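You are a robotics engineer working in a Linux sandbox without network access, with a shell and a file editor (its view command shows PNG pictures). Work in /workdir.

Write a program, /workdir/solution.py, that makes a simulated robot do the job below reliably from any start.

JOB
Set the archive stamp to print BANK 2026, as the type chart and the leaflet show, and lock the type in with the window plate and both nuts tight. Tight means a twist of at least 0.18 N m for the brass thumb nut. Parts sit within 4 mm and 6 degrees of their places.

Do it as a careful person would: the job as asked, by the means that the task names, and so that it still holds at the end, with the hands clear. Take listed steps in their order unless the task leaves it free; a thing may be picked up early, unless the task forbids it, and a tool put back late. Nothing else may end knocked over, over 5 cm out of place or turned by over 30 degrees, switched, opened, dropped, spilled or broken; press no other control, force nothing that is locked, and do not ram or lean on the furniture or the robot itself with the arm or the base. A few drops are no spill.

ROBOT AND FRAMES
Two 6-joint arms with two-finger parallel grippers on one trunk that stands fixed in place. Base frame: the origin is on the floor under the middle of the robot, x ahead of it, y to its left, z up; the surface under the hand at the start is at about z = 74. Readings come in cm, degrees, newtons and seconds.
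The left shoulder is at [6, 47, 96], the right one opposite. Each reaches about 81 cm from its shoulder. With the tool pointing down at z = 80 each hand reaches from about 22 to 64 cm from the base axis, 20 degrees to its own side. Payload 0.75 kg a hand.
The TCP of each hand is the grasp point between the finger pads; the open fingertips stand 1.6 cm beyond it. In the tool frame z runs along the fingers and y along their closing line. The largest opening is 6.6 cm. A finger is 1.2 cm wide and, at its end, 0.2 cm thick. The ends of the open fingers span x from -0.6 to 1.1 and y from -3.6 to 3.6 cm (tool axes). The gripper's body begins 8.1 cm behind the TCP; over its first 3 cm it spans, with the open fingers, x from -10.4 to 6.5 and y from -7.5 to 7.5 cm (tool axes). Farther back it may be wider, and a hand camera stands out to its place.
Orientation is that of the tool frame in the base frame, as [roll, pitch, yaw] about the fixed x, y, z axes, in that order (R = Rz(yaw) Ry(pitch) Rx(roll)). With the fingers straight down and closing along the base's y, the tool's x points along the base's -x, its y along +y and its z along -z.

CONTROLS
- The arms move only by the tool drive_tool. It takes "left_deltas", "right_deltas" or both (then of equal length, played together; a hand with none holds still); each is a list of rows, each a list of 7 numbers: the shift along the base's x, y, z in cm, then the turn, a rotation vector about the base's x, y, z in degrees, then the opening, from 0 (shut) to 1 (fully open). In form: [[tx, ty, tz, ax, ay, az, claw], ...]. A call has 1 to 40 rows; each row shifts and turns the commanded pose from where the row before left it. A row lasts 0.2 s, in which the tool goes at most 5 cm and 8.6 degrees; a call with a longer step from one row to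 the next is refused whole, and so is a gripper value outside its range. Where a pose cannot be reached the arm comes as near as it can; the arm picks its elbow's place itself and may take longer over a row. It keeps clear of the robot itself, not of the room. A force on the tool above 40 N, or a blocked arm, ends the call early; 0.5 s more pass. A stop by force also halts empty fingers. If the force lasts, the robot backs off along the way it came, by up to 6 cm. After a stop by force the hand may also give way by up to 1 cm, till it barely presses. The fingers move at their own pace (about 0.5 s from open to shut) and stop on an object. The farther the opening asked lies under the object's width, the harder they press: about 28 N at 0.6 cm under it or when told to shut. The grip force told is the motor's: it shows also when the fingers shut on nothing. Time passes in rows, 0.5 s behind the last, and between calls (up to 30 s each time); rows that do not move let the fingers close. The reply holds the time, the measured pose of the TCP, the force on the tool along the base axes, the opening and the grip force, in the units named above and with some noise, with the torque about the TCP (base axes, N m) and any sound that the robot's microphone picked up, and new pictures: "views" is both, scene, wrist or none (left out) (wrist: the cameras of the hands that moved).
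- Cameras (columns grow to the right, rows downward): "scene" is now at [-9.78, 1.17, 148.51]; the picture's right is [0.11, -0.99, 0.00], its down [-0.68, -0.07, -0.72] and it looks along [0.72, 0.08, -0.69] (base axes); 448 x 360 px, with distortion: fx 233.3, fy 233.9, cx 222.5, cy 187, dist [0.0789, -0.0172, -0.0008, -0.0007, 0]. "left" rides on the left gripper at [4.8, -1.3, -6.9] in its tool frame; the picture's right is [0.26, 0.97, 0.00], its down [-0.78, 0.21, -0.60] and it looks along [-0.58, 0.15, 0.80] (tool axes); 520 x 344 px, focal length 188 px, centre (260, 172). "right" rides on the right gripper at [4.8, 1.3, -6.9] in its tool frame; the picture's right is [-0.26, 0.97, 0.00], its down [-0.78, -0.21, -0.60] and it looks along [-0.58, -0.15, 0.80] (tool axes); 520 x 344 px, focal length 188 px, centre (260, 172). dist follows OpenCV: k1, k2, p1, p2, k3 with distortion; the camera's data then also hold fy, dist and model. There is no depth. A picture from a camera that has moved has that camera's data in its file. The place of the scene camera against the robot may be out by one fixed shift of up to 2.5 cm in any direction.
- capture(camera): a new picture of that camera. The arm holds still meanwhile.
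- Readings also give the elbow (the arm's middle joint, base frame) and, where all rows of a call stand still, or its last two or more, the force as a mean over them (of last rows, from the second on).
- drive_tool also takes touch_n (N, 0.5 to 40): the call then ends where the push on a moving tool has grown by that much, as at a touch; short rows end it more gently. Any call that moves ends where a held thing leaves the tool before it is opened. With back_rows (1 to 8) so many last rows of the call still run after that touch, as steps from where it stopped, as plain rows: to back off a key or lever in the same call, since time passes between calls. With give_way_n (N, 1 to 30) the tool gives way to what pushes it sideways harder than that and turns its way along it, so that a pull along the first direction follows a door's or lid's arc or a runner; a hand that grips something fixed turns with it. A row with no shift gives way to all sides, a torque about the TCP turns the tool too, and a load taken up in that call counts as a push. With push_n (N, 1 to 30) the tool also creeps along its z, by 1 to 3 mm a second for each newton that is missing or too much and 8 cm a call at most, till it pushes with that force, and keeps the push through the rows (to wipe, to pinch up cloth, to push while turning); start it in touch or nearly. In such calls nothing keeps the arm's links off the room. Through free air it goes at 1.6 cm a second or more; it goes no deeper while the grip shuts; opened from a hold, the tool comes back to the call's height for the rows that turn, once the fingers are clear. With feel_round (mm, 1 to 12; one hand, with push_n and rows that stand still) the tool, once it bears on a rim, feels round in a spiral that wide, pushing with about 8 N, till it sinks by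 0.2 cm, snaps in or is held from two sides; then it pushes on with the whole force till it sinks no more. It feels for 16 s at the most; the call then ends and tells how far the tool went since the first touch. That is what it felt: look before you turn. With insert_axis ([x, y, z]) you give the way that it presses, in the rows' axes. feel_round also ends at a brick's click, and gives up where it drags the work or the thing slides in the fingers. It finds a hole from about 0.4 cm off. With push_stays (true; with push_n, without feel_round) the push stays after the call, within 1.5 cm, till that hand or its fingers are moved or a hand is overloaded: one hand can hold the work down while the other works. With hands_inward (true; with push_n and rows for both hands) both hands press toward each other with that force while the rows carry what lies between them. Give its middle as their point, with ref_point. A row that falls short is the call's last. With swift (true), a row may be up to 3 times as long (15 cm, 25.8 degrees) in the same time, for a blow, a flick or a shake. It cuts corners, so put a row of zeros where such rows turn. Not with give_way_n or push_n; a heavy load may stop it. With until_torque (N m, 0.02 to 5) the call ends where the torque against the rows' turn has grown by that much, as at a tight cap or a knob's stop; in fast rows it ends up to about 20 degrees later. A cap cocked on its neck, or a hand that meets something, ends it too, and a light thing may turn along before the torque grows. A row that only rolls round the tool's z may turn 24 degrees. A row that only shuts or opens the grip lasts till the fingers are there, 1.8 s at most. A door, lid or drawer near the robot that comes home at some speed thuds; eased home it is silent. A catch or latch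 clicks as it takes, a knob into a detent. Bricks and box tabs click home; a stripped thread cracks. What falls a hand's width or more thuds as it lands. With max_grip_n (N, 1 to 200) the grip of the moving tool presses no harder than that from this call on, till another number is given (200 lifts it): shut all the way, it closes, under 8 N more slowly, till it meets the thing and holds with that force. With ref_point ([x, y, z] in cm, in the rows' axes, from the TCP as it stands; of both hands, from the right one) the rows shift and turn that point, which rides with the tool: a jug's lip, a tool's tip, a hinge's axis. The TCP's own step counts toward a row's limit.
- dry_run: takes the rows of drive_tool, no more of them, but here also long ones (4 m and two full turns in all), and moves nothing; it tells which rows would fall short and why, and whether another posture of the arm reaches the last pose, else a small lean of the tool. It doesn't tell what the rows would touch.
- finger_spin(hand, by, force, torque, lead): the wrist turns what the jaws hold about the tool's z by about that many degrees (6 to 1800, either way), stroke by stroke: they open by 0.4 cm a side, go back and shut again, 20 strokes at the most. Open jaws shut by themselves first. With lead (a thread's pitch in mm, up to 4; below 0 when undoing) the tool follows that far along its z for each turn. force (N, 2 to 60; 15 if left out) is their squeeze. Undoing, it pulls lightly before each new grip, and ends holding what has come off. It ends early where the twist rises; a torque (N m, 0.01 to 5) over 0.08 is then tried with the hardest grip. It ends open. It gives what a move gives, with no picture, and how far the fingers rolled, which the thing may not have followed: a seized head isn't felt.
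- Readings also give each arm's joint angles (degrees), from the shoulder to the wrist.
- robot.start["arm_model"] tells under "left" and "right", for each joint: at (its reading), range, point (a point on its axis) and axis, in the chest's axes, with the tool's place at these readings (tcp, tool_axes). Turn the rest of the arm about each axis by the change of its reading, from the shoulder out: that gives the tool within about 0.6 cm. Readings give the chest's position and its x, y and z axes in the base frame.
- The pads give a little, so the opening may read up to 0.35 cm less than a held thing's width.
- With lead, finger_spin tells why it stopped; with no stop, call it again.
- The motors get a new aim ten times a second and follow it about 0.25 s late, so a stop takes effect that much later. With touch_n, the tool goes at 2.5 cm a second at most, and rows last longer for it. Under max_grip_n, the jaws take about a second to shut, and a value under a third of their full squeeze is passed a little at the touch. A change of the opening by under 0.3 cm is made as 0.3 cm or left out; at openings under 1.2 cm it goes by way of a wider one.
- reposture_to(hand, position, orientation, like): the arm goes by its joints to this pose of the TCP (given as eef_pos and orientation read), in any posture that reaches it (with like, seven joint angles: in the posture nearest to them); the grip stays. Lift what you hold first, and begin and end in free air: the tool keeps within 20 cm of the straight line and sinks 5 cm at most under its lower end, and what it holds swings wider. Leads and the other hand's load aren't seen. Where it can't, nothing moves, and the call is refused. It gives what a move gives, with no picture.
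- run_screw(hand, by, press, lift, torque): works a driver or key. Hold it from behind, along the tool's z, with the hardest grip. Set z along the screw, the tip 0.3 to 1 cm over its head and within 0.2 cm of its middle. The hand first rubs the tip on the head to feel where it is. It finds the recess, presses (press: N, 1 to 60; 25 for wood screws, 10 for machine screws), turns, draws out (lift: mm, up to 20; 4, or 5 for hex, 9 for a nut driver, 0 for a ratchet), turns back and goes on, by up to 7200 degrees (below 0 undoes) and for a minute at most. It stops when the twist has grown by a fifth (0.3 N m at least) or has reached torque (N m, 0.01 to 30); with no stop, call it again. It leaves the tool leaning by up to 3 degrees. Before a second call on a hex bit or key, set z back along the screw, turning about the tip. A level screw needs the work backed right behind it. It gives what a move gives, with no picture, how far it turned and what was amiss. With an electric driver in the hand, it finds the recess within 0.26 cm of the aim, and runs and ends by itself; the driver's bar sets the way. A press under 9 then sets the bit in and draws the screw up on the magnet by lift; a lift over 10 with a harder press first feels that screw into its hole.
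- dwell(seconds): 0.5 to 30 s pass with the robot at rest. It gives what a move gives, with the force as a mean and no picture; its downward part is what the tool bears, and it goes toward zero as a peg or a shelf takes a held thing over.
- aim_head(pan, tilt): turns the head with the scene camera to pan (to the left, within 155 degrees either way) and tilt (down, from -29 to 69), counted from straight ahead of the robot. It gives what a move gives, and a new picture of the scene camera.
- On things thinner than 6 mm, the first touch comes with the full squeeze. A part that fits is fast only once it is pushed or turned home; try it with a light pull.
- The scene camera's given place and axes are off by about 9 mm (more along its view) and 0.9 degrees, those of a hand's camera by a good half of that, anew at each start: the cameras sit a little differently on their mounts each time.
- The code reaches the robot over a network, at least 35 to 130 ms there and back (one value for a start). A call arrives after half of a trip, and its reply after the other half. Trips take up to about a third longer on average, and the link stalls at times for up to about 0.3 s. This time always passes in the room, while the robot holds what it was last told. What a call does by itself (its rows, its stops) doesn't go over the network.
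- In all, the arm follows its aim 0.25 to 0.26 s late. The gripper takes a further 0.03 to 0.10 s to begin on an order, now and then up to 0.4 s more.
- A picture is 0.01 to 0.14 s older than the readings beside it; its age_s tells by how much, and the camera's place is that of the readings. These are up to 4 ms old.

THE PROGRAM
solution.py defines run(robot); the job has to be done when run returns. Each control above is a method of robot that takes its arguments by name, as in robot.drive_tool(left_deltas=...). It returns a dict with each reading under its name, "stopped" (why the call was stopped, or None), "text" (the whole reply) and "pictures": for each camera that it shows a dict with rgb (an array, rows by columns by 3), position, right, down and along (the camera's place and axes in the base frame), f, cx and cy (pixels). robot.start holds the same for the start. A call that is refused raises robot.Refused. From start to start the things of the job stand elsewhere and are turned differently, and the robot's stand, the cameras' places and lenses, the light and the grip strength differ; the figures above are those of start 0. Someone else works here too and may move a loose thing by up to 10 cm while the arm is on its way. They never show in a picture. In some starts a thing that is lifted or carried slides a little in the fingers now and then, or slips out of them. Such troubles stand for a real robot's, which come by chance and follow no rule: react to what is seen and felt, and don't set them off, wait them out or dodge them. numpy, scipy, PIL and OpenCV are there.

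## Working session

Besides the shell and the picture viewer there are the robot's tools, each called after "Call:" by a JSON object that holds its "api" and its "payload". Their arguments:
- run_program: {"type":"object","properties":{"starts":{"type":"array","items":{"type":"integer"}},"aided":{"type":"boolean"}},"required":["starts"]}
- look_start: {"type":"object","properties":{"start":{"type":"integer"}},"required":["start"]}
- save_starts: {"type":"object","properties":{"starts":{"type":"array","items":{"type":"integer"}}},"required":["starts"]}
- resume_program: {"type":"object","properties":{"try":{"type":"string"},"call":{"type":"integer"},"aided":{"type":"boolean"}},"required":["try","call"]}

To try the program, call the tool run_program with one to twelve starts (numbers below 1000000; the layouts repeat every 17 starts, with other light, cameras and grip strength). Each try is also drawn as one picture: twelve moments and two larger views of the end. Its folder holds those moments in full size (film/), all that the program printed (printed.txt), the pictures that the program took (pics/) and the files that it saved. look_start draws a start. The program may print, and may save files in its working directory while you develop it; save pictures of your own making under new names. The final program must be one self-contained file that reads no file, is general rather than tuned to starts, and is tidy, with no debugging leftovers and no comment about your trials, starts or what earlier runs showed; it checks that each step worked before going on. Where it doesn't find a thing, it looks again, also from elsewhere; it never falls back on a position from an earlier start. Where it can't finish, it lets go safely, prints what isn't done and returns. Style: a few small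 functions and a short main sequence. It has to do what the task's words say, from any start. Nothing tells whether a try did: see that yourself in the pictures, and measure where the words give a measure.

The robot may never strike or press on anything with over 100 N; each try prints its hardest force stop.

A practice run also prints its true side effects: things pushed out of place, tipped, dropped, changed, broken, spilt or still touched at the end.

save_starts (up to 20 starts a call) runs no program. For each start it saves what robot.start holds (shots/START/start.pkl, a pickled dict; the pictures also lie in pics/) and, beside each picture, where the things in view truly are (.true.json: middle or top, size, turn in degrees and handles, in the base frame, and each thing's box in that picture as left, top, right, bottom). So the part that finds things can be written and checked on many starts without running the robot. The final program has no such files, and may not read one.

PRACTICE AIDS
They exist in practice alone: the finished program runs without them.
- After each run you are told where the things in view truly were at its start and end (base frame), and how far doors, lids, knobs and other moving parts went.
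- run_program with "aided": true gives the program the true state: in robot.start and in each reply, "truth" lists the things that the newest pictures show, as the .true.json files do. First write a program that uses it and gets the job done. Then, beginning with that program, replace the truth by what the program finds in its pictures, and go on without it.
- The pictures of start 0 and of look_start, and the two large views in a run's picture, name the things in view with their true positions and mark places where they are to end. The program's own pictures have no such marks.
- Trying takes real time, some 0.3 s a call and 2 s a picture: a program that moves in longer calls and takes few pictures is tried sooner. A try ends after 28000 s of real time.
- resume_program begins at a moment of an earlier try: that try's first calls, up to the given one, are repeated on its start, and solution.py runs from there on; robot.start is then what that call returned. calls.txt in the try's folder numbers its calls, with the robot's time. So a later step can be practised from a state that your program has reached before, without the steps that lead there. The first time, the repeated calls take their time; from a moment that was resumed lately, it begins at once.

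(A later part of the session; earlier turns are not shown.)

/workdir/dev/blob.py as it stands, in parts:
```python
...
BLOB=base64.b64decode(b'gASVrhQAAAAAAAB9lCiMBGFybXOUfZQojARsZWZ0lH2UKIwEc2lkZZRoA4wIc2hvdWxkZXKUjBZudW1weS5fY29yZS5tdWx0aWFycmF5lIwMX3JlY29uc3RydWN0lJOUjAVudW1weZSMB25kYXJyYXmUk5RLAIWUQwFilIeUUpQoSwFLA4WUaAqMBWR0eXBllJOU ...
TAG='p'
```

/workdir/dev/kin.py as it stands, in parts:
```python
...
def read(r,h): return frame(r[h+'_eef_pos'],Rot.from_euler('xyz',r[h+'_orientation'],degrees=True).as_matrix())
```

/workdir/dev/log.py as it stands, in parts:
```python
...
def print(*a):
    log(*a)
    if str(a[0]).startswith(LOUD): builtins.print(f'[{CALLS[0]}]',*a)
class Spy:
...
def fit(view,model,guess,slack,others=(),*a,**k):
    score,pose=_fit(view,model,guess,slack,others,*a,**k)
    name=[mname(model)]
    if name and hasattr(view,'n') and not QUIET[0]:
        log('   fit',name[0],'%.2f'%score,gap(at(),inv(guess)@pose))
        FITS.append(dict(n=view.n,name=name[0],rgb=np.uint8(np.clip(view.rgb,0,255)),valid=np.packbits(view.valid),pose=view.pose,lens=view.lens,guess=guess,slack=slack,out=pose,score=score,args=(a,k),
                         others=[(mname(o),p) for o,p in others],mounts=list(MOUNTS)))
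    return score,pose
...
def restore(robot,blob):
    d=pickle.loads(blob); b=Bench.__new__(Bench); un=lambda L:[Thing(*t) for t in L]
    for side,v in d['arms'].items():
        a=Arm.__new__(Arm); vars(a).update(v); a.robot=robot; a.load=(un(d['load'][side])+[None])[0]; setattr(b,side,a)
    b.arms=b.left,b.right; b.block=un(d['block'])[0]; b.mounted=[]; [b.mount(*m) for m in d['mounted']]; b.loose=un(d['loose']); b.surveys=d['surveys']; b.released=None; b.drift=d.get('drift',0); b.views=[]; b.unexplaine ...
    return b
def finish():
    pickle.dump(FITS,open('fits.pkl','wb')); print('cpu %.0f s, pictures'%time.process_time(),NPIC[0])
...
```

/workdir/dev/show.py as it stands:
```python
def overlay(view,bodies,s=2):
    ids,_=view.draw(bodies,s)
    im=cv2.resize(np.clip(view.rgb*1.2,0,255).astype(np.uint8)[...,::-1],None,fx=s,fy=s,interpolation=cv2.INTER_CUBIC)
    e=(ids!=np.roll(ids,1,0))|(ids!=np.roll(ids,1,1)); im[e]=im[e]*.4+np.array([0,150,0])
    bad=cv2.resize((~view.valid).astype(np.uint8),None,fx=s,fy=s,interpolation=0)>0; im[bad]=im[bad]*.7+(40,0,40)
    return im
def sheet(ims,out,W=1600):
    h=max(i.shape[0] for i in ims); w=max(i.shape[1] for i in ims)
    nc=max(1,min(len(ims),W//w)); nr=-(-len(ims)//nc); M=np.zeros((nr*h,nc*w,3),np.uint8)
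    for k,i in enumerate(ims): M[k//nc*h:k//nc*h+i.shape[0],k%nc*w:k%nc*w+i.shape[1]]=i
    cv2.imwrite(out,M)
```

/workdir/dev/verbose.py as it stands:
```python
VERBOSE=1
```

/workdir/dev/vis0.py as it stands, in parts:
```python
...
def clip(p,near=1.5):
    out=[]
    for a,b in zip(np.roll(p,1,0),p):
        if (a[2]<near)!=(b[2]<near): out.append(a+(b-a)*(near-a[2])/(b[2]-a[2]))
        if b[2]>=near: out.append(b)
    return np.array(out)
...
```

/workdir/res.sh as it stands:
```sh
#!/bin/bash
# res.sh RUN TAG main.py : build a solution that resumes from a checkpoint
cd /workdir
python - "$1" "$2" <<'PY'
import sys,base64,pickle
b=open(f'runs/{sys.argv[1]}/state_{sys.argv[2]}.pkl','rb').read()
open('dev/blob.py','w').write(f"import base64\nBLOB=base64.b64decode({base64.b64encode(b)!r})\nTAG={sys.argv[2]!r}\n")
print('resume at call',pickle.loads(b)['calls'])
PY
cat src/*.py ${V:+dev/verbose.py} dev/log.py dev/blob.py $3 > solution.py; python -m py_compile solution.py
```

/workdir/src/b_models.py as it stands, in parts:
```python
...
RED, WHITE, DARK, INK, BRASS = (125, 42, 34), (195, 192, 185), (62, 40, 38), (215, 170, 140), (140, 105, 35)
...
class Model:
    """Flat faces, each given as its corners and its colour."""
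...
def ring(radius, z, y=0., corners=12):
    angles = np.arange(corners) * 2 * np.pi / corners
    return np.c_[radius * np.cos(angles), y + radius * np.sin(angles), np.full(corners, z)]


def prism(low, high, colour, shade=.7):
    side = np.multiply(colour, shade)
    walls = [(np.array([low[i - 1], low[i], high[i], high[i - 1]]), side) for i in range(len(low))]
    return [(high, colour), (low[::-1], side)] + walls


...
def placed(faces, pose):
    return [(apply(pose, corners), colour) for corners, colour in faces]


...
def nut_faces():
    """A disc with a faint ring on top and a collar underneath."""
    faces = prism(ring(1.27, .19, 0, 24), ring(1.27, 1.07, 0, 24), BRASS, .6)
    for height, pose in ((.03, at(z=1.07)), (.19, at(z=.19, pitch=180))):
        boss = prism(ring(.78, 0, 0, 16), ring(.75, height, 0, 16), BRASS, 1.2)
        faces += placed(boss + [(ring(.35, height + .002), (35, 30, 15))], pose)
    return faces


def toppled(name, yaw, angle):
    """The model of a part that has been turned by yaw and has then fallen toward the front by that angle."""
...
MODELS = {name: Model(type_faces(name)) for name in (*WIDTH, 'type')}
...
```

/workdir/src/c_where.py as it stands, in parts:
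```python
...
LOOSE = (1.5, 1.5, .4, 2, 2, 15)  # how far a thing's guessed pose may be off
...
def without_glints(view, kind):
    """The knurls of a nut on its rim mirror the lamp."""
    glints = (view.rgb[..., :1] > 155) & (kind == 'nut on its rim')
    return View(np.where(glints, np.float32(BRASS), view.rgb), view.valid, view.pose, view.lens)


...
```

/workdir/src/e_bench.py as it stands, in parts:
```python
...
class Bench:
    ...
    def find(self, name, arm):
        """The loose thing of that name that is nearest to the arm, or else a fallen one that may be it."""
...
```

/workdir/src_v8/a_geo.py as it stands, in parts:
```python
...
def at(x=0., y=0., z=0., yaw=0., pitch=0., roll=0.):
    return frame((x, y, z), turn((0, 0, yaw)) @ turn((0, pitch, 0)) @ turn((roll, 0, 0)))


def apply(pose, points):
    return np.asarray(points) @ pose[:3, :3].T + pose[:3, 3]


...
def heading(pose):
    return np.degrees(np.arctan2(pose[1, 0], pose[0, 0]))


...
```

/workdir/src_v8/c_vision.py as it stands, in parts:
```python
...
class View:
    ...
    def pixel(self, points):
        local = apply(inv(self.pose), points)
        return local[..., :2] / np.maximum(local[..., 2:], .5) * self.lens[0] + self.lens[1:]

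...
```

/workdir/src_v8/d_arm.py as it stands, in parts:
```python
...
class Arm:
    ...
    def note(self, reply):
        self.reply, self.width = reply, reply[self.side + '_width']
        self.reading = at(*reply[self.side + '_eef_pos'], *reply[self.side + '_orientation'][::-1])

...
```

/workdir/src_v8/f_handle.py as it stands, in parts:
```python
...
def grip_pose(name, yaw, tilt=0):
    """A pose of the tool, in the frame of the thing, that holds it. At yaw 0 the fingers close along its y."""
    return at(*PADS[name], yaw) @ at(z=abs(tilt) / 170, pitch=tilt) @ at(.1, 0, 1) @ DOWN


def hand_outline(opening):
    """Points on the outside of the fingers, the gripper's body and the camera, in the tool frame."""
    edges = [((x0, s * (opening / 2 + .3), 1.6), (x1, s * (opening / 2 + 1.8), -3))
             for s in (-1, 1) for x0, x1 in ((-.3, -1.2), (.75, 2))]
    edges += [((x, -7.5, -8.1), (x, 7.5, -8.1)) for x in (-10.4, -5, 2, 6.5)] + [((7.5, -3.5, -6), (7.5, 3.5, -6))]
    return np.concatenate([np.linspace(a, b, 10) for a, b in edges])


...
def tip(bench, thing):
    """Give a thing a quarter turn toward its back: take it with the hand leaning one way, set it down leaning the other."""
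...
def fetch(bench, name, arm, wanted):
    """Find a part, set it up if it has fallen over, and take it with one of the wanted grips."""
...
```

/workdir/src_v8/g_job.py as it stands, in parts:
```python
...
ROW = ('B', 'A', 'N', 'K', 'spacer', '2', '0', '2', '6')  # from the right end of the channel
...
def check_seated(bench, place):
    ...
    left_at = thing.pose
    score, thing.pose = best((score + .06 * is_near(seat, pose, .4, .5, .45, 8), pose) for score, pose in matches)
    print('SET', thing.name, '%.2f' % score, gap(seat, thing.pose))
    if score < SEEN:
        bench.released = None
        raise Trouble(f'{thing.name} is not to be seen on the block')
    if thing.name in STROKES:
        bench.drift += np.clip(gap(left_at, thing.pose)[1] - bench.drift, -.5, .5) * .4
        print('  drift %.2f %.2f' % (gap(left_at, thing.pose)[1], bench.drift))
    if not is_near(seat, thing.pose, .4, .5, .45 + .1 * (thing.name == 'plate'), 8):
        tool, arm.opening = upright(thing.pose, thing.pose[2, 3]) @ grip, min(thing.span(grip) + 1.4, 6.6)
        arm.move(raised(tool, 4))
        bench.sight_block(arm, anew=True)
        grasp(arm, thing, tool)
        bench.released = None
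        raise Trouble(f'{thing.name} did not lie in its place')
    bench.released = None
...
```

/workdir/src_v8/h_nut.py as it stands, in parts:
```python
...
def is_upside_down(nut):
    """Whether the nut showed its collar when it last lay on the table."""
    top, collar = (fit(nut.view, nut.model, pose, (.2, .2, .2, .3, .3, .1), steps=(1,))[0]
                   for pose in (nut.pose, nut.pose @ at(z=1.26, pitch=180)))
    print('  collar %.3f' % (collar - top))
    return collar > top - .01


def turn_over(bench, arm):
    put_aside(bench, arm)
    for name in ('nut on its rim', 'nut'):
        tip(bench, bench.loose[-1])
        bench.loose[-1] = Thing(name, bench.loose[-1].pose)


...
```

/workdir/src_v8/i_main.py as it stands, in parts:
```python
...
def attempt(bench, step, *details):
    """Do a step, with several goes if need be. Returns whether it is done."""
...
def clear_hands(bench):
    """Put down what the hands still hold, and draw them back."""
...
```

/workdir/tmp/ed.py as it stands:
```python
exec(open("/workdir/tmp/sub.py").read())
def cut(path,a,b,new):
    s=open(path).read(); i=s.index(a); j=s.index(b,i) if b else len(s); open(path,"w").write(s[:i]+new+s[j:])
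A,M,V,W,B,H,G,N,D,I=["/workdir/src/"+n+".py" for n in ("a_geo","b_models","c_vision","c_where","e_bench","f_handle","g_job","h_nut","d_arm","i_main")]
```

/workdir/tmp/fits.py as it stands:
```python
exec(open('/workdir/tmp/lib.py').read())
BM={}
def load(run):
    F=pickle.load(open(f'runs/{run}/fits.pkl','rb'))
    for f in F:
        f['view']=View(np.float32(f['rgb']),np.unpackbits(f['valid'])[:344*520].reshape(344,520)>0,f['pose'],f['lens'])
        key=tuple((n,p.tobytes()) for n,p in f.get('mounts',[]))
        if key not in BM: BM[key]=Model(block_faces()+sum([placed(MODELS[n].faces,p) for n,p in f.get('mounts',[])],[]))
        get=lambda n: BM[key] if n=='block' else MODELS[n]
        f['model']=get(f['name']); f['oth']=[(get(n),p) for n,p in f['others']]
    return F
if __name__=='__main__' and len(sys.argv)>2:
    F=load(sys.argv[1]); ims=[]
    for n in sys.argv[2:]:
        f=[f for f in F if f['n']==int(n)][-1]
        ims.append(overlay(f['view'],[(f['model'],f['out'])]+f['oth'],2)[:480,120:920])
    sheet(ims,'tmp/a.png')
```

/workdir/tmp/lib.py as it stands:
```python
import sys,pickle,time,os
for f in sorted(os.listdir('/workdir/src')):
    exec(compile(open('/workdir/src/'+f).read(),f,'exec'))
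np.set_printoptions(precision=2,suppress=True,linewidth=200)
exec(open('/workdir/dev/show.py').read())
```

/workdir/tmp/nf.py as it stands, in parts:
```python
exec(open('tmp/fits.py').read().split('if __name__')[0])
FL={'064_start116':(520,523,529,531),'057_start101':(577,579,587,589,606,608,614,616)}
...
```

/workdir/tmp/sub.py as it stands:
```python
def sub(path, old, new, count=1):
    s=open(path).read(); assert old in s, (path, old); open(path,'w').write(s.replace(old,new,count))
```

```bash
cd /workdir && for r in 068_start116 068_start101; do echo == $r; awk -F'[][]' '$2>=55' runs/$r/dev.txt | sed 's/ sag .*//' | cut -c1-150 | tail -n 75; done
```

```text
== 068_start116
[64]    fit nut 0.85 [-0.06 -0.07 0.07 0.54 -0.34 -3.09]
[64]    error l [-0.28 -0.61 -0.77 1.60 -0.74 -0.04]
[65]   l to [33.77 2.15 75.87] off [0.13 0.03 0.01 -0.01 0.17 0.06] w 4.2
[66]    grip 0 2.48
[67]   l to [33.92 2.07 79.36] off [-0.06 0.12 -0.65 0.59 0.68 0.13] w 2.48
[69]   l to [33.00 2.22 77.93] off [0.06 -0.21 0.45 -0.30 -0.74 -0.32] w 2.48
[70]   l to [33.00 2.22 75.43] off [0.06 -0.36 0.41 -0.61 -0.61 0.04] w 2.48
[72]    grip 4.28 4.24
[73]   l to [33.00 4.42 78.89] off [-0.15 -0.01 -0.23 0.09 0.42 0.49] w 4.24
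[75]   l to [33.16 0.00 83.55] off [-0.09 -0.04 0.01 0.10 -0.03 -0.29] w 4.24
[76]    recognise nut on its rim 0.73 [31.82 -0.16 74.00] 95
[76]    fit nut on its rim 0.88 [0.05 -0.05 0.07 0.45 1.67 -0.79]
[76]    error l [-0.33 -0.89 -0.84 3.30 -1.04 -0.04]
[77]   l to [31.90 -0.61 79.55] off [-0.04 -0.07 0.06 0.08 0.19 0.41] w 4.24
[78]    fit nut on its rim 0.86 [-0.10 -0.22 -0.18 -0.82 -0.11 -0.31]
[78]    error l [-0.25 -0.88 -0.66 3.13 -0.24 -0.07]
[79]   l to [32.12 -0.68 76.05] off [0.09 0.01 -0.14 -0.18 -0.27 -0.18] w 4.24
[80]    grip 0 2.44
[81]   l to [32.21 -0.68 79.39] off [-0.00 0.10 -0.66 0.78 0.23 0.41] w 2.44
[83]   l to [33.01 1.50 77.89] off [0.06 -0.03 0.28 -0.37 0.14 -0.07] w 2.44
[84]   l to [33.01 1.50 75.39] off [0.09 0.09 0.51 0.13 -0.36 -0.07] w 2.44
[86]    grip 4.24 4.24
[87]   l to [33.09 1.56 79.92] off [0.01 0.06 -0.31 0.30 0.10 0.00] w 4.24
[88]   l to [33.11 7.02 81.73] off [-0.14 0.01 0.27 -0.28 -0.45 -0.01] w 4.24
[89]    recognise nut on its rim 0.69 [34.50 1.78 74.00] -87
[89]    fit nut on its rim 0.84 [-0.05 0.03 0.17 -0.32 -0.17 -0.52]
[89]    error l [-0.29 -0.90 -0.82 3.31 -0.55 -0.06]
[90]   l to [34.38 5.19 78.67] off [0.03 0.11 -0.06 0.39 -0.22 -0.26] w 4.24
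[91]    fit nut on its rim 0.83 [0.18 -0.09 -0.09 0.15 0.62 0.04]
[91]    error l [-0.28 -0.85 -0.77 2.69 -0.43 -0.06]
[92]   l to [34.40 2.75 75.99] off [-0.03 -0.01 -0.05 0.04 0.25 0.28] w 4.24
[93]    grip 0 2.4
[94]   l to [34.49 2.60 79.44] off [0.03 -0.10 -0.11 0.30 0.00 0.30] w 2.4
[96]   l to [33.14 1.51 77.60] off [0.15 0.10 0.07 -0.12 -0.29 -0.35] w 2.4
[97]   l to [33.14 1.51 75.10] off [0.13 -0.15 0.80 -0.55 0.02 0.35] w 2.4
[99]    grip 4.2 4.2
[100]   l to [33.94 3.97 78.87] off [-0.04 -0.07 0.06 0.13 0.11 -0.04] w 4.2
[101]   l to [31.99 47.00 91.00] off [-0.26 -0.19 0.59 -0.21 -0.83 0.01] w 4.2
[102]   r to [32.84 -0.24 83.28] off [-0.07 0.04 -0.35 -0.24 0.15 -0.02] w 4.28
[103]    recognise nut 0.89 [32.53 0.16 74.00] 2
[103]    fit nut 0.90 [0.01 0.05 -0.26 -1.11 0.26 0.74]
[103]    error r [-0.10 -0.33 0.26 2.45 -0.79 -0.01]
[104]   r to [32.40 -0.30 79.32] off [0.14 -0.10 -0.16 -0.18 -0.18 -0.48] w 4.28
[105]    fit nut 0.87 [-0.09 0.02 0.05 -1.08 -0.24 1.35]
[105]    error r [-0.07 -0.42 0.20 3.51 -0.49 -0.02]
[106]   r to [32.43 0.19 75.85] off [0.01 -0.04 -0.01 -0.07 0.06 -0.31] w 4.28
[107]    grip 0 2.44
[108]   r to [32.37 0.24 79.32] off [-0.10 -0.17 -0.67 -0.69 0.50 -0.05] w 2.44
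[108]    fit nut 0.87 [-0.00 -0.00 0.01 -0.04 -0.01 0.00]
[108]    fit nut 0.92 [0.01 -0.01 0.00 0.01 -0.04 -0.00]
[108]   collar 0.056
[109]   r to [33.01 0.99 77.82] off [-0.03 -0.06 0.13 0.09 0.05 0.28] w 2.44
[110]   r to [33.01 0.99 75.32] off [0.12 0.15 0.49 0.40 -0.12 -0.15] w 2.44
[112]    grip 4.24 4.24
[113]   r to [33.19 0.59 79.80] off [-0.22 0.01 -0.37 0.10 -0.01 0.10] w 4.24
[114]   r to [31.99 -47.00 91.00] off [0.25 -0.02 0.72 -0.19 -1.20 0.12] w 4.24
[115]   l to [33.20 6.64 81.61] off [0.05 0.09 -0.35 0.48 0.02 0.01] w 4.2
[116]    recognise nut 0.75 [33.94 2.16 74.00] 2
[116]    fit nut 0.75 [0.03 -0.20 -0.28 0.70 0.21 -0.73]
[116]    error l [-0.31 -0.76 -0.55 1.99 -0.66 -0.05]
[117]   l to [33.99 4.77 78.55] off [0.02 0.10 -0.10 0.09 -0.06 0.09] w 4.2
[118]    fit nut 0.72 [-0.03 0.01 -0.03 0.53 -0.08 -0.31]
[118]    error l [-0.30 -0.72 -0.55 1.46 -0.59 -0.05]
[119]   l to [33.95 2.53 75.87] off [0.11 0.06 -0.07 -0.15 0.30 0.44] w 4.2
[120]    grip 0 2.44
[121]   l to [34.13 2.50 79.29] off [-0.11 -0.04 -0.51 0.50 0.24 -0.39] w 2.44
[122]   l to [28.16 3.00 77.98] off [0.08 -0.20 0.21 -0.76 0.29 0.16] w 2.4
[123]    FORCE left [-12.50 13.70 20.00] drive_tool
[123]   l to [28.16 3.00 75.48] off [0.14 -0.41 1.60 -0.34 -0.64 0.53] w 2.4
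[125]    grip 4.2 4.2
[126]   l to [30.92 2.67 80.11] off [0.02 0.10 0.02 0.01 0.40 -0.19] w 4.2
[127]   l to [31.99 47.00 91.00] off [-0.44 -0.03 0.40 -0.04 -0.98 -0.16] w 4.2
[128]   r to [26.64 2.58 83.55] off [0.06 -0.04 -0.62 -0.39 0.51 -0.44] w 4.24
[129]    recognise nut on its rim 0.44 [27.43 2.57 74.00] -2
[129] cpu 16 s, pictures 34
== 068_start101
[100]   r to [31.99 -47.00 91.00] off [-0.02 0.12 0.71 -0.21 -1.43 0.38] w 4.2
[101]   l to [33.09 8.96 81.86] off [-0.14 0.19 -0.31 0.51 0.19 0.01] w 4.23
[102]    recognise nut on its rim 0.58 [34.66 2.00 74.00] -97
[102]    fit nut on its rim 0.82 [-0.04 -0.02 -0.13 0.05 -0.11 0.39]
[102]    error l [0.07 -0.23 -0.16 0.35 -0.55 0.03]
[103]   l to [34.99 5.24 78.80] off [-0.00 0.08 -0.19 0.11 0.16 0.67] w 4.23
[104]    fit nut on its rim 0.82 [0.16 -0.14 0.11 0.45 -1.06 2.20]
[104]    error l [0.10 -0.32 -0.21 1.44 -0.19 0.02]
[105]   l to [34.56 2.86 76.12] off [0.03 0.04 0.03 -0.05 -0.01 -0.32] w 4.23
[106]    grip 0 2.44
[107]   l to [34.63 2.82 79.63] off [-0.22 0.08 -0.52 0.63 0.34 -0.22] w 2.44
[109]   l to [33.00 3.73 77.60] off [0.18 -0.10 0.44 -0.51 -0.24 -0.15] w 2.41
[110]   l to [33.00 3.73 75.10] off [0.32 -0.17 0.62 -0.71 -0.46 0.25] w 2.41
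[112]    grip 4.21 4.2
[113]   l to [33.35 6.21 78.66] off [0.03 0.01 -0.24 0.10 -0.01 0.30] w 4.2
[114]   l to [31.99 47.00 91.00] off [0.05 0.07 0.53 0.14 -0.49 -0.19] w 4.2
[115]   r to [33.43 1.63 83.28] off [0.13 -0.08 -0.41 -0.39 0.12 0.22] w 4.2
[116]    recognise nut 0.89 [33.08 3.49 74.00] 2
[116]    fit nut 0.89 [0.01 0.06 -0.37 -1.08 0.19 0.62]
[116]    error r [0.23 0.13 0.08 -1.64 2.01 -0.02]
[117]   r to [33.10 3.02 79.32] off [0.12 -0.15 -0.20 -0.21 -0.04 -0.05] w 4.2
[118]    fit nut 0.89 [-0.05 0.01 0.06 -0.90 0.19 0.38]
[118]    error r [0.22 0.05 0.01 -0.73 1.87 -0.01]
[119]   r to [33.04 3.52 75.85] off [0.07 -0.02 -0.03 -0.01 0.10 0.01] w 4.2
[120]    grip 0 2.46
[121]   r to [33.16 3.54 79.28] off [-0.11 -0.06 -0.50 -0.40 0.29 0.05] w 2.46
[121]    fit nut 0.89 [-0.00 -0.01 0.01 -0.03 0.01 -0.00]
[121]    fit nut 0.92 [0.00 -0.01 0.01 -0.03 -0.01 -0.00]
[121]   collar 0.032
[122]   r to [33.00 2.98 77.78] off [0.15 -0.03 0.10 0.08 -0.11 -0.01] w 2.46
[123]   r to [33.00 2.98 75.28] off [0.06 -0.02 0.50 0.07 -0.11 -0.11] w 2.46
[125]    grip 4.26 4.26
[126]   r to [33.06 2.36 79.76] off [0.05 -0.07 -0.07 -0.20 0.10 -0.08] w 4.26
[127]   r to [31.99 -47.00 91.00] off [-0.05 0.20 0.50 0.07 -1.73 0.12] w 4.26
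[128]   l to [33.04 8.51 81.48] off [-0.17 0.32 -0.41 0.34 0.40 0.49] w 4.2
[129]    recognise nut 0.83 [33.81 2.30 74.00] -10
[129]    fit nut 0.89 [0.01 -0.03 -0.26 1.37 0.57 -1.95]
[129]    error l [0.06 -0.13 -0.12 -0.01 -0.49 0.03]
[130]   l to [33.82 5.24 78.42] off [0.07 0.05 -0.31 0.38 -0.02 0.44] w 4.2
[131]    fit nut 0.89 [-0.12 -0.07 0.11 1.51 0.42 -4.99]
[131]    error l [0.06 -0.02 -0.31 -1.59 -0.52 0.04]
[132]   l to [33.69 2.95 75.74] off [-0.16 0.11 0.05 -0.08 0.02 -0.21] w 4.2
[133]    grip 0 2.41
[134]   l to [33.60 3.00 79.25] off [-0.13 0.10 -0.39 0.20 0.15 -0.23] w 2.41
[136]   l to [33.28 4.04 78.20] off [0.06 0.04 0.18 0.63 -0.02 -0.04] w 2.41
[137]   l to [33.28 4.04 75.70] off [0.25 -0.15 0.63 -0.34 -0.16 0.08] w 2.41
[139]    grip 4.21 4.23
[140]   l to [34.18 6.53 79.27] off [-0.08 0.06 -0.12 0.48 0.27 0.07] w 4.23
[141]   l to [31.99 47.00 91.00] off [0.27 0.08 0.62 -0.18 -0.82 -0.04] w 4.23
[142]   r to [33.20 2.53 83.55] off [0.24 -0.13 -0.42 -0.46 0.15 0.07] w 4.26
[143]    recognise nut on its rim 0.82 [32.96 4.11 74.00] 70
[143]    fit nut on its rim 0.90 [0.01 -0.03 0.15 0.26 -1.21 -0.09]
[143]    error r [0.25 0.25 -0.11 -1.96 2.06 -0.03]
[144]   r to [32.88 3.83 79.55] off [-0.16 -0.13 -0.26 -0.35 0.37 -0.36] w 4.26
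[145]    fit nut on its rim 0.86 [-0.05 0.09 0.10 0.42 -0.20 0.41]
[145]    error r [0.22 0.28 -0.21 -2.29 1.73 -0.05]
[146]   r to [32.78 3.82 76.05] off [0.06 -0.00 0.13 0.08 -0.21 -0.19] w 4.26
[147]    grip 0 2.44
[148]   r to [32.81 3.78 79.51] off [-0.05 -0.17 -0.40 -0.43 0.27 0.01] w 2.44
[150]   r to [33.00 3.33 78.01] off [0.23 -0.09 0.11 0.15 -0.35 -0.38] w 2.44
[151]   r to [33.00 3.33 75.51] off [-0.07 0.29 0.55 0.38 0.19 0.41] w 2.44
[153]    grip 4.24 4.23
[154]   r to [33.00 3.77 80.29] off [0.03 0.34 -0.06 0.41 0.12 0.39] w 4.23
[155]   r to [31.99 -47.00 91.00] off [-0.12 0.33 0.71 0.12 -1.26 0.24] w 4.23
[156]   l to [32.93 9.23 81.86] off [-0.36 0.37 -0.46 0.80 0.31 0.41] w 4.23
[157]    recognise nut on its rim 0.78 [33.81 2.56 74.00] -78
[157]    fit nut on its rim 0.90 [0.04 -0.08 0.15 1.62 -1.56 -0.96]
[157]    error l [0.30 -0.18 -0.28 -0.38 1.38 0.04]
[158]   l to [33.12 5.66 78.80] off [-0.04 0.00 -0.12 0.34 0.26 -0.03] w 4.23
[159]    fit nut on its rim 0.88 [-0.16 -0.17 -0.08 0.27 -1.27 -3.93]
[159]    error l [0.34 -0.28 -0.13 0.84 1.84 0.06]
[160]   l to [33.42 3.59 76.12] off [0.05 0.14 -0.18 0.02 0.14 0.16] w 4.23
[161]    grip 0 2.41
[162] drive_tool STOPPED stopped in row 5 (left hand): the held thing left the tool; the commanded pose is now the measured one ] | stopped in row 5 (
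[163] cpu 22 s, pictures 39
```

```bash
cd /workdir && cat > tmp/rim.py <<'E'
exec(open('tmp/fits.py').read().split('if __name__')[0])
ims=[]
def show(v,model,pose,txt):
    c=v.pixel(apply(pose,(0,0,1))); u0,v0=np.clip(c-40,0,(420,244)).astype(int)
    o=overlay(v,[(model,pose)],4)[v0*4:v0*4+320,u0*4:u0*4+320].copy(); cv2.putText(o,txt,(4,16),0,.5,(0,255,255),1); ims.append(o)
for run,ns in (('068_start116',(129,89,76)),('068_start101',(102,143))):
  F=load(run)
  for n in ns:
    f=[f for f in F if f['n']==n][0]; v=f['view']
    show(v,f['model'],f['out'],'%d %.2f'%(n,f['score']))
    w=without_glints(v,'nut on its rim')
    for y in (0,180):
        s2,p2=fit(w,f['model'],f['out']@at(yaw=y),(1.5,1.5,.4,2,2,15),steps=(2,1)); s3,p3=fit(w,f['model'],p2,LOOSE,steps=(1,),recolour=False); print(n,y,s2,s3,p2[:3,3],heading(p2)); show(w,f['model'],p2,'%.2f %.2f'%(s2,s3))
sheet(ims,'tmp/a.png')
E
python tmp/rim.py
```

```text
129 0 0.85539275 0.4442562 [27.78  2.56 74.92] -2.303501085312642
129 180 0.8710724 0.7178832 [27.61  2.55 74.76] 177.6352055915743
89 0 0.86171293 0.77531743 [34.53  1.71 74.22] -87.66417368566051
89 180 0.8353243 0.684564 [34.53  1.82 74.17] 92.38580984936381
76 0 0.8140552 0.327393 [31.86  0.05 74.15] 94.1621201039241
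76 180 0.87934643 0.7332339 [31.86 -0.12 74.07] -85.55190530516289
102 0 0.86288905 0.6970732 [34.62  1.94 73.9 ] -95.83096603902963
102 180 0.81867266 0.5767462 [34.65  2.03 73.87] 84.04046183720125
143 0 0.90245926 0.8208211 [32.98  4.11 74.18] 69.51288726953439
143 180 0.8082544 0.58961564 [32.93  3.97 74.14] -110.60005200675606
```

View /workdir/tmp/a.png

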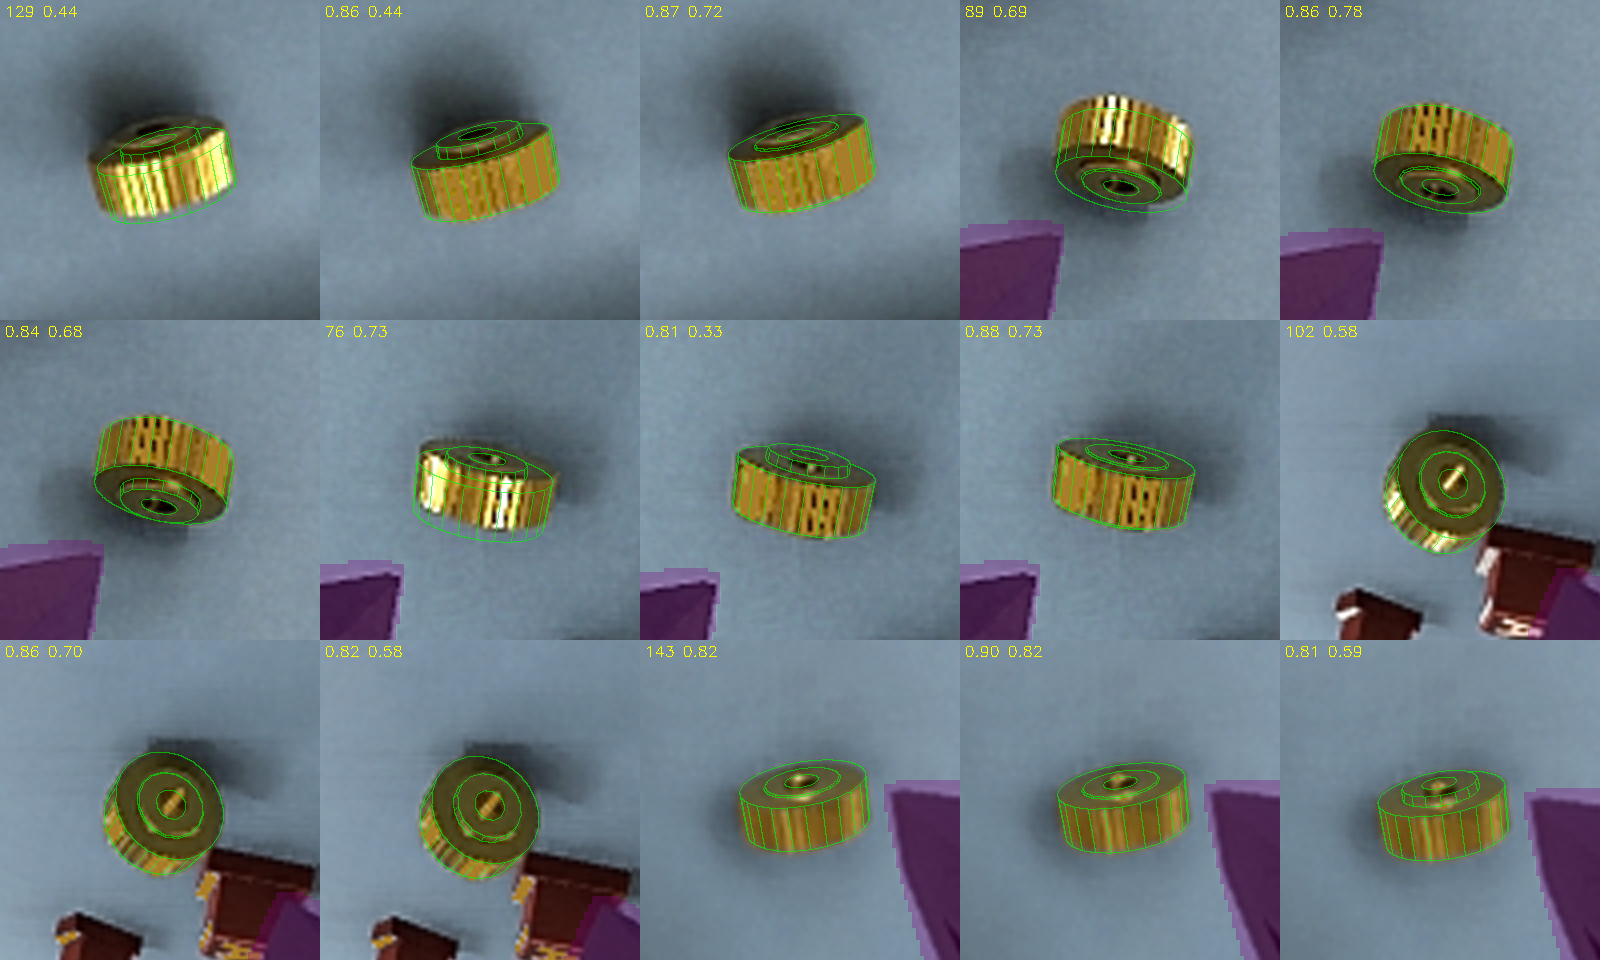

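```bash
cd /workdir && cat tmp/nf.py | head -40; ls tmp/nf_*.pkl | wc -l; ls -t tmp/*.py | head -12; cat tmp/y.py
```

```text
exec(open('tmp/fits.py').read().split('if __name__')[0])
FL={'064_start116':(520,523,529,531),'057_start101':(577,579,587,589,606,608,614,616)}
rows=[]; nut=MODELS['nut']
for run in sys.argv[1:]:
    F=load(run)
    for f in F:
        if f['name']!='nut' or f['slack'][2]<.05 or f['slack'][0]==.1: continue
        inhand=f['args'][0]==((4,2,1),); view=f['view']
        d=norm(f['pose'][:3,3]-f['out'][:3,3])
        s,seen=fit(view,nut,f['guess'],(.3,.3,.3,2,2,.1),steps=(4,2,1))
        R=[fit(view,nut,g,(.2,.2,.2,.3,.3,.1),steps=(1,)) for g in (seen,seen@at(z=1.26,pitch=180))]
        L=[likeness(view,[(nut,p)]) for _,p in R]
        rows.append((run,f['n'],inhand,d,R[1][0]-R[0][0],L[1]-L[0],f['n'] in FL.get(run,())))
    del F; BM.clear()
pickle.dump(rows,open('tmp/nf_%s.pkl'%sys.argv[1],'wb'))
22
tmp/rim.py
tmp/e.py
tmp/y.py
tmp/x.py
tmp/ed.py
tmp/nf.py
tmp/yb.py
tmp/nz.py
tmp/ms.py
tmp/pf.py
tmp/fo.py
tmp/bs.py
exec(open('tmp/plan.py').read().split("if __name__")[0])
LOG=[]
_t=take
def take(bench,arm,thing,grip):
    tool=thing.pose@grip; LOG.append('%s%s(%.0f,%.0f|%.0f)'%(arm.side[0],thing.name[0] if thing.name not in FALLEN else 'F',*thing.pose[:2,3],lean(tool))); _t(bench,arm,thing,grip)
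for s in range(int(sys.argv[1]),17,2):
    st=pickle.load(open(f'shots/{s}/start.pkl','rb')); b=Bench.__new__(Bench); b.left,b.right=fake_arm('left',st),fake_arm('right',st)
    b.arms=b.left,b.right; W=world(s); b.block=[t for t in W if t.name=='block'][0]; b.loose=[t for t in W if t.name!='block']; OUT=[]; t0=time.time(); N[0]=0
    start=-HALF_LENGTH
    for n,arm in [(n,b.left) for n in (*ROW,'plate')]+[('nut',b.left),('nut',b.right)]:
        if n in WIDTH:
            p=b.block.pose@at(0,start+WIDTH[n]/2,FLOOR); start+=WIDTH[n]
            want=[grip_pose(n,-90,max([t for t in range(0,-12,-2) if arm.reaches(p@grip_pose(n,-90,t),56.5)],default=-12))]
        if n=='plate': want=[at(pitch=-tilt) @ grip_pose('plate', -90) for tilt in (0, 2, 4, 6)]
        if n=='nut': want=[grip_pose('nut', yaw, -lean(leaning(arm,b.block.pose@at(0,STUD_Y*(1 if arm is b.left else -1),STUD_TOP),58.7))) for yaw in sorted(range(-180, 180, 15), key=abs)]
        try:
            fetch(b,n,arm,want)
            if n=='nut':
                LOG.clear(); k=N[0]; o=list(OUT); turn_over(b,arm); fetch(b,n,arm,want); OUT[:]=o+[' '.join(LOG)]; N[0]=k
        except Trouble as e: OUT.append('!!'+str(e))
        arm.load=None
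    print(s,'%.0fs'%(time.time()-t0),N[0],' | '.join(o for o in OUT if '(' in o or '!!' in o),flush=True)
```

```bash
cd /workdir && cat > tmp/e.py <<'E'
exec(open('tmp/ed.py').read())
sub(H,'''    edges += [((x, -7.5, -8.1), (x, 7.5, -8.1)) for x in (-10.4, -5, 2, 6.5)] + [((7.5, -3.5, -6), (7.5, 3.5, -6))]
''','''    body = [(-5, -8.1), (2, -8.1), *itertools.product((-10.4, 6.5), (-8.1, -10, -12))]
    edges += [((x, -7.5, z), (x, 7.5, z)) for x, z in body] + [((7.5, -3.5, z), (7.5, 3.5, z)) for z in (-6, -9)]
''')
sub(M,'''    for height, pose in ((.03, at(z=1.07)), (.19, at(z=.19, pitch=180))):
        boss = prism(ring(.78, 0, 0, 16), ring(.75, height, 0, 16), BRASS, 1.2)
''','''    for height, pose in ((.03, at(z=1.07)), (.19, at(z=.19, pitch=180))):
        boss = prism(ring(.78, 0, 0, 16), ring(.75, height, 0, 16), BRASS, 1.2)
''')
E
python tmp/e.py; cat > tmp/rim2.py <<'E'
exec(open('tmp/fits.py').read().split('if __name__')[0])
def nf(shine):
    faces = prism(ring(1.27, .19, 0, 24), ring(1.27, 1.07, 0, 24), BRASS, .6)
    for height, pose,sh in ((.03, at(z=1.07),1.2), (.19, at(z=.19, pitch=180),shine)):
        boss = prism(ring(.78, 0, 0, 16), ring(.75, height, 0, 16), BRASS, sh)
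        faces += placed(boss + [(ring(.35, height + .002), (35, 30, 15))], pose)
    return Model(faces)
FF={r:load(r) for r in ('068_start116','068_start101','067_start116')}
for shine in (1.2,.8,.6,.4):
  MODELS['nut']=nf(shine); m=toppled('nut',0,90); out=[]
  for run,ns in (('068_start116',((129,0),(89,180),(76,180))),('068_start101',((102,0),(143,0),(157,0)))):
    for n,yt in ns:
        f=[f for f in FF[run] if f['n']==n][0]; w=without_glints(f['view'],'nut on its rim'); r=[]
        for y in (yt,yt+180):
            s2,p2=fit(w,m,f['out']@at(yaw=y),LOOSE,steps=(2,1)); s3,p3=fit(w,m,p2,LOOSE,steps=(1,),recolour=False); r.append('%.2f/%.2f'%(s2,s3))
        out.append(f'{n}: '+' '.join(r))
  print(shine,' | '.join(out))
E
python tmp/rim2.py; (python tmp/y.py 0 > tmp/y0.txt & python tmp/y.py 1 > tmp/y1.txt; wait; cat tmp/y0.txt tmp/y1.txt | cut -c1-260)
```

```text
1.2 129: 0.86/0.44 0.87/0.72 | 89: 0.84/0.68 0.86/0.78 | 76: 0.88/0.73 0.81/0.33 | 102: 0.86/0.70 0.82/0.58 | 143: 0.90/0.82 0.81/0.59 | 157: 0.91/0.78 0.84/0.63
0.8 129: 0.89/0.72 0.89/0.73 | 89: 0.87/0.75 0.86/0.78 | 76: 0.88/0.74 0.85/0.65 | 102: 0.86/0.70 0.86/0.59 | 143: 0.90/0.82 0.85/0.70 | 157: 0.91/0.78 0.89/0.65
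0.6 129: 0.89/0.75 0.89/0.73 | 89: 0.88/0.76 0.86/0.78 | 76: 0.88/0.74 0.87/0.70 | 102: 0.86/0.70 0.87/0.59 | 143: 0.90/0.82 0.87/0.74 | 157: 0.91/0.78 0.90/0.66
0.4 129: 0.90/0.75 0.89/0.74 | 89: 0.88/0.74 0.86/0.78 | 76: 0.88/0.74 0.88/0.73 | 102: 0.86/0.70 0.87/0.58 | 143: 0.90/0.82 0.88/0.75 | 157: 0.91/0.78 0.91/0.66
0 38s 17 ln(33,1|40) rF(33,1|0) lF(33,1|40) ln(33,1|0) | ln(33,1|40) rF(33,1|0) lF(33,1|40) rn(33,1|4)
2 34s 17 ln(33,1|40) rF(33,1|0) lF(33,1|40) ln(33,1|0) | ln(33,1|40) rF(33,1|0) lF(33,1|40) rn(33,1|5)
4 38s 17 ln(33,1|40) rF(33,1|0) lF(33,1|40) ln(33,1|0) | ln(33,1|40) rF(33,1|0) lF(33,1|40) rn(33,1|5)
6 38s 17 ln(33,1|40) rF(33,1|0) lF(33,1|40) ln(33,1|0) | ln(33,1|40) rF(33,1|0) lF(33,1|40) rn(33,1|5)
8 35s 17 ln(33,1|40) rF(33,1|0) lF(33,1|40) ln(33,1|0) | ln(33,1|40) rF(33,1|0) lF(33,1|40) rn(33,1|5)
10 38s 17 ln(33,1|40) rF(33,1|0) lF(33,1|40) ln(33,1|0) | ln(33,1|40) rF(33,1|0) lF(33,1|40) rn(33,1|5)
12 38s 17 ln(33,1|40) rF(33,1|0) lF(33,1|40) ln(33,1|0) | ln(33,1|40) rF(33,1|0) lF(33,1|40) rn(33,1|5)
14 31s 16 ln(33,1|40) rF(33,1|0) lF(33,1|40) ln(33,1|0) | ln(33,1|40) rF(33,1|0) lF(33,1|40) rn(33,1|5)
16 35s 17 ln(33,1|40) rF(33,1|0) lF(33,1|40) ln(33,1|0) | ln(33,1|40) rF(33,1|0) lF(33,1|40) rn(33,1|5)
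1 34s 17 ln(33,1|40) rF(33,1|0) lF(33,1|40) ln(33,1|0) | ln(33,1|40) rF(33,1|0) lF(33,1|40) rn(33,1|5)
3 34s 17 ln(33,1|40) rF(33,1|0) lF(33,1|40) ln(33,1|0) | ln(33,1|40) rF(33,1|0) lF(33,1|40) rn(33,1|5)
5 42s 18 ln(33,1|40) rF(33,1|0) lF(33,1|40) ln(33,1|0) | ln(33,1|40) rF(33,1|0) lF(33,1|40) rn(33,1|5)
7 37s 17 ln(33,1|40) rF(33,1|0) lF(33,1|40) ln(33,1|0) | ln(33,1|40) rF(33,1|0) lF(33,1|40) rn(33,1|5)
9 34s 17 ln(33,1|40) rF(33,1|0) lF(33,1|40) ln(33,1|0) | ln(33,1|40) rF(33,1|0) lF(33,1|40) rn(33,1|5)
11 35s 17 ln(33,1|40) rF(33,1|0) lF(33,1|40) ln(33,1|0) | ln(33,1|40) rF(33,1|0) lF(33,1|40) rn(33,1|5)
13 30s 16 ln(33,1|40) rF(33,1|0) lF(33,1|40) ln(33,1|0) | ln(33,1|40) rF(33,1|0) lF(33,1|40) rn(33,1|5)
15 38s 17 ln(33,1|40) rF(33,1|0) lF(33,1|40) ln(33,1|0) | ln(33,1|40) rF(33,1|0) lF(33,1|40) rn(33,1|5)
```

```bash
cd /workdir && cat > tmp/nf2.py <<'E'
exec(open('tmp/fits.py').read().split('if __name__')[0])
FL={'064_start116':(520,523,529,531),'057_start101':(577,579,587,589,606,608,614,616),'068_start116':(103,105,116,118),'068_start101':(116,118,129,131)}
def nf(shine):
    faces = prism(ring(1.27, .19, 0, 24), ring(1.27, 1.07, 0, 24), BRASS, .6)
    for height, pose,sh in ((.03, at(z=1.07),1.2), (.19, at(z=.19, pitch=180),shine)):
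        boss = prism(ring(.78, 0, 0, 16), ring(.75, height, 0, 16), BRASS, sh)
        faces += placed(boss + [(ring(.35, height + .002), (35, 30, 15))], pose)
    return Model(faces)
NS=[nf(s) for s in (1.2,.8,.6)]
for run in sys.argv[1:]:
    F=load(run)
    for f in F:
        if f['name']!='nut' or f['slack'] is None or tuple(f['slack'])!=(1,1,.4,1.5,1.5,6): continue
        view=f['view']; d=norm(f['pose'][:3,3]-f['out'][:3,3])
        if d>13.5: continue
        s,seen=fit(view,NS[0],f['guess'],(1,1,.4,1.5,1.5,6))
        r=[]
        for nut in NS:
            R=[fit(view,nut,g,(.2,.2,.2,.3,.3,.1),steps=(1,))[0] for g in (seen,seen@at(z=1.26,pitch=180))]; r.append(R[1]-R[0])
        print(run,f['n'],'%.1f'%d,int(f['n'] in FL.get(run,())),*['%.3f'%x for x in r],flush=True)
    del F; BM.clear()
E
R=$(cd runs; ls -d 062* 063* 064* 068* 057_start101); A=$(echo $R | tr ' ' '\n' | awk 'NR%2==0'); B=$(echo $R | tr ' ' '\n' | awk 'NR%2==1'); python tmp/nf2.py $A > tmp/n0.txt & python tmp/nf2.py $B > tmp/n1.txt; wait; cat tmp/n0.txt tmp/n1.txt | awk '$4==1'; python - <<'E'
import numpy as np
R=[l.split() for f in ('tmp/n0.txt','tmp/n1.txt') for l in open(f)]
U=np.array([[float(x) for x in r[4:]] for r in R if r[3]=='0']); print(len(U)); print(np.sort(U,0)[-6:]); print(np.median(U,0))
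E
```

```text
068_start116 105 13.3 1 0.057 0.060 0.056
068_start116 118 12.1 1 0.156 0.162 0.162
057_start101 579 12.8 1 0.017 0.028 0.027
057_start101 608 12.9 1 0.025 0.031 0.028
068_start101 118 12.8 1 0.032 0.041 0.039
068_start101 131 12.8 1 0.031 0.039 0.041
50
[[-0.036 -0.024 -0.023]
 [-0.036 -0.023 -0.022]
 [-0.035 -0.021 -0.018]
 [-0.034 -0.018 -0.017]
 [-0.034 -0.018 -0.014]
 [-0.009 -0.005 -0.005]]
[-0.057  -0.048  -0.0495]
```

```bash
cd /workdir && cat > tmp/e.py <<'E'
exec(open('tmp/ed.py').read())
sub(M,'''    for height, pose in ((.03, at(z=1.07)), (.19, at(z=.19, pitch=180))):
        boss = prism(ring(.78, 0, 0, 16), ring(.75, height, 0, 16), BRASS, 1.2)
''','''    for height, shade, pose in ((.03, 1.2, at(z=1.07)), (.19, .6, at(z=.19, pitch=180))):
        boss = prism(ring(.78, 0, 0, 16), ring(.75, height, 0, 16), BRASS, shade)
''')
sub(N,'return collar > top - .01','return collar > top + .008')
E
python tmp/e.py
cat > dev/t_flip.py <<'E'
NAMES=['0',*'123456789','p','n','m','N','M']
def run(robot):
    robot=Spy(robot)
    try:
        bench=restore(robot,BLOB)
        for a in bench.arms: a.note(robot.start)
        want=[grip_pose('nut',yaw,-8) for yaw in sorted(range(-180,180,15),key=abs)]
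        true=MODELS['nut on its rim']; MODELS['nut on its rim']=toppled('nut',0,-90)
        try:
            fetch(bench,'nut',bench.right,want); turn_over(bench,bench.right)
            if TAG=='p': tip(bench,bench.find('nut',bench.right)); bench.loose.pop()
        except Trouble as e: builtins.print('prep',e)
        MODELS['nut on its rim']=true; builtins.print(CALLS[0],'prepared')
        steps=[*((set_type,name) for name in ROW),(set_plate,)]+[(set_nut,bench.left,1),(set_nut,bench.right,-1),(set_nut,bench.left,1),(set_nut,bench.right,-1)]
        for k in range(NAMES.index(TAG),len(steps)):
            if not attempt(bench,*steps[k]): builtins.print('GAVE UP'); break
        clear_hands(bench)
    except Exception: builtins.print(traceback.format_exc())
    finish()
E
ls runs/064_start116/*.pkl runs/063_start118/*.pkl; ./res.sh 064_start116 p dev/t_flip.py; grep -n "truth" runs/064_start116/calls.txt | head -2; cat runs/064_start116/printed.txt | head
```

```text
runs/063_start118/fits.pkl
runs/063_start118/state_0.pkl
runs/063_start118/state_1.pkl
runs/063_start118/state_2.pkl
runs/063_start118/state_3.pkl
runs/063_start118/state_4.pkl
runs/063_start118/state_5.pkl
runs/063_start118/state_6.pkl
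runs/063_start118/state_7.pkl
runs/063_start118/state_8.pkl
runs/063_start118/state_9.pkl
runs/063_start118/state_M.pkl
runs/063_start118/state_N.pkl
runs/063_start118/state_m.pkl
runs/063_start118/state_n.pkl
runs/063_start118/state_p.pkl
runs/063_start118/survey275.pkl
runs/063_start118/survey44.pkl
runs/063_start118/survey446.pkl
runs/063_start118/survey601.pkl
runs/063_start118/survey682.pkl
runs/064_start116/fits.pkl
runs/064_start116/state_0.pkl
runs/064_start116/state_1.pkl
runs/064_start116/state_2.pkl
runs/064_start116/state_3.pkl
runs/064_start116/state_4.pkl
runs/064_start116/state_5.pkl
runs/064_start116/state_6.pkl
runs/064_start116/state_7.pkl
runs/064_start116/state_8.pkl
runs/064_start116/state_9.pkl
runs/064_start116/state_n.pkl
runs/064_start116/state_p.pkl
runs/064_start116/survey44.pkl
runs/064_start116/survey515.pkl
runs/064_start116/survey646.pkl
runs/064_start116/survey692.pkl
runs/064_start116/survey738.pkl
runs/064_start116/survey784.pkl
runs/064_start116/survey830.pkl
runs/064_start116/survey876.pkl
resume at call 342
[472] Trouble: stopped in row 13 (right hand): the held thing left the tool; the commanded pose is now the measured one.
[601] Trouble: the nut is not on its stud.
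[649] Trouble: the stamp block is not in sight.
[695] Trouble: the stamp block is not in sight.
[741] Trouble: the stamp block is not in sight.
[787] Trouble: the stamp block is not in sight.
[833] Trouble: the stamp block is not in sight.
[879] Trouble: the stamp block is not in sight.
[882] Not done: the right nut, checking the left nut again, checking the right nut again.
[882] cpu 177 s, pictures 266
```

Call:
{"api": "resume_program", "payload": {"try": "064_start116", "call": 342}}

```text
start 116: the program ran to its end; ended at 1701 s after 586 calls; force stops 0; side effects: none; picture: runs/069_start116/film.png
truly, at the start (base frame, cm): letter b type middle [50.6, 36.4, 75.3], turned -99.0 degrees; letter a type middle [36.5, -4.0, 75.3], turned -97.0 degrees; letter n type middle [35.4, 45.1, 75.3], turned -115.0 degrees; letter k type middle [58.5, -13.8, 75.3], turned -89.0 degrees; type spacer middle [46.2, 30.7, 75.0], turned -59.0 degrees; figure two type middle [43.6, -20.7, 75.3], turned -134.0 degrees; figure nought type middle [37.2, 21.6, 75.3], turned -110.0 degrees; figure two type middle [48.5, 40.9, 75.3], turned -76.0 degrees; figure six type middle [53.4, -10.7, 75.3], turned -112.0 degrees; window plate middle [59.4, 35.7, 75.5], turned -97.0 degrees; brass thumb nut middle [58.1, -4.7, 74.5], turned 58.0 degrees; brass thumb nut middle [58.8, -18.5, 74.5], turned 67.0 degrees; figure five type middle [43.0, 36.5, 75.3], turned -86.0 degrees; plate rest middle [59.4, 35.7, 74.6], turned -97.0 degrees; stamp block middle [45.0, 10.0, 76.6], turned -90.0 degrees; letter x type middle [49.0, -16.5, 75.3], turned -97.0 degrees
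truly, at the end (base frame, cm): letter b type middle [44.9, 3.4, 78.3], turned -90.0 degrees; letter a type middle [44.9, 5.2, 78.3], turned -90.0 degrees; letter n type middle [44.9, 7.1, 78.3], turned -90.0 degrees; letter k type middle [44.9, 9.0, 78.3], turned -90.0 degrees; figure two type middle [45.0, 14.8, 78.3], turned -90.0 degrees; figure nought type middle [45.0, 13.2, 78.3], turned -90.0 degrees; figure two type middle [44.9, 11.6, 78.3], turned -90.0 degrees; figure six type middle [45.0, 16.4, 78.3], turned -90.0 degrees; window plate middle [44.9, 9.9, 78.0], turned -90.0 degrees; brass thumb nut middle [45.0, 21.3, 78.7], turned -54.0 degrees; brass thumb nut middle [44.9, -1.3, 78.7], turned 27.0 degrees; figure five type middle [43.0, 36.5, 75.3], turned -86.0 degrees; plate rest middle [59.4, 35.7, 74.6], turned -97.0 degrees; letter x type middle [49.0, -16.5, 75.3], turned -97.0 degrees; stamp block middle [45.0, 10.0, 76.6], turned -90.0 degrees
409 prepared
[477] Trouble: the left hand is held back.
[535] Trouble: stopped in row 6 (left hand): the held thing left the tool; the commanded pose is now the measured one.
[682] Trouble: nut is no longer where it was.
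[741] Trouble: stopped in row 4 (right hand): the held thing left the tool; the commanded pose is now the measured one.
[928] cpu 76 s, pictures 149
```

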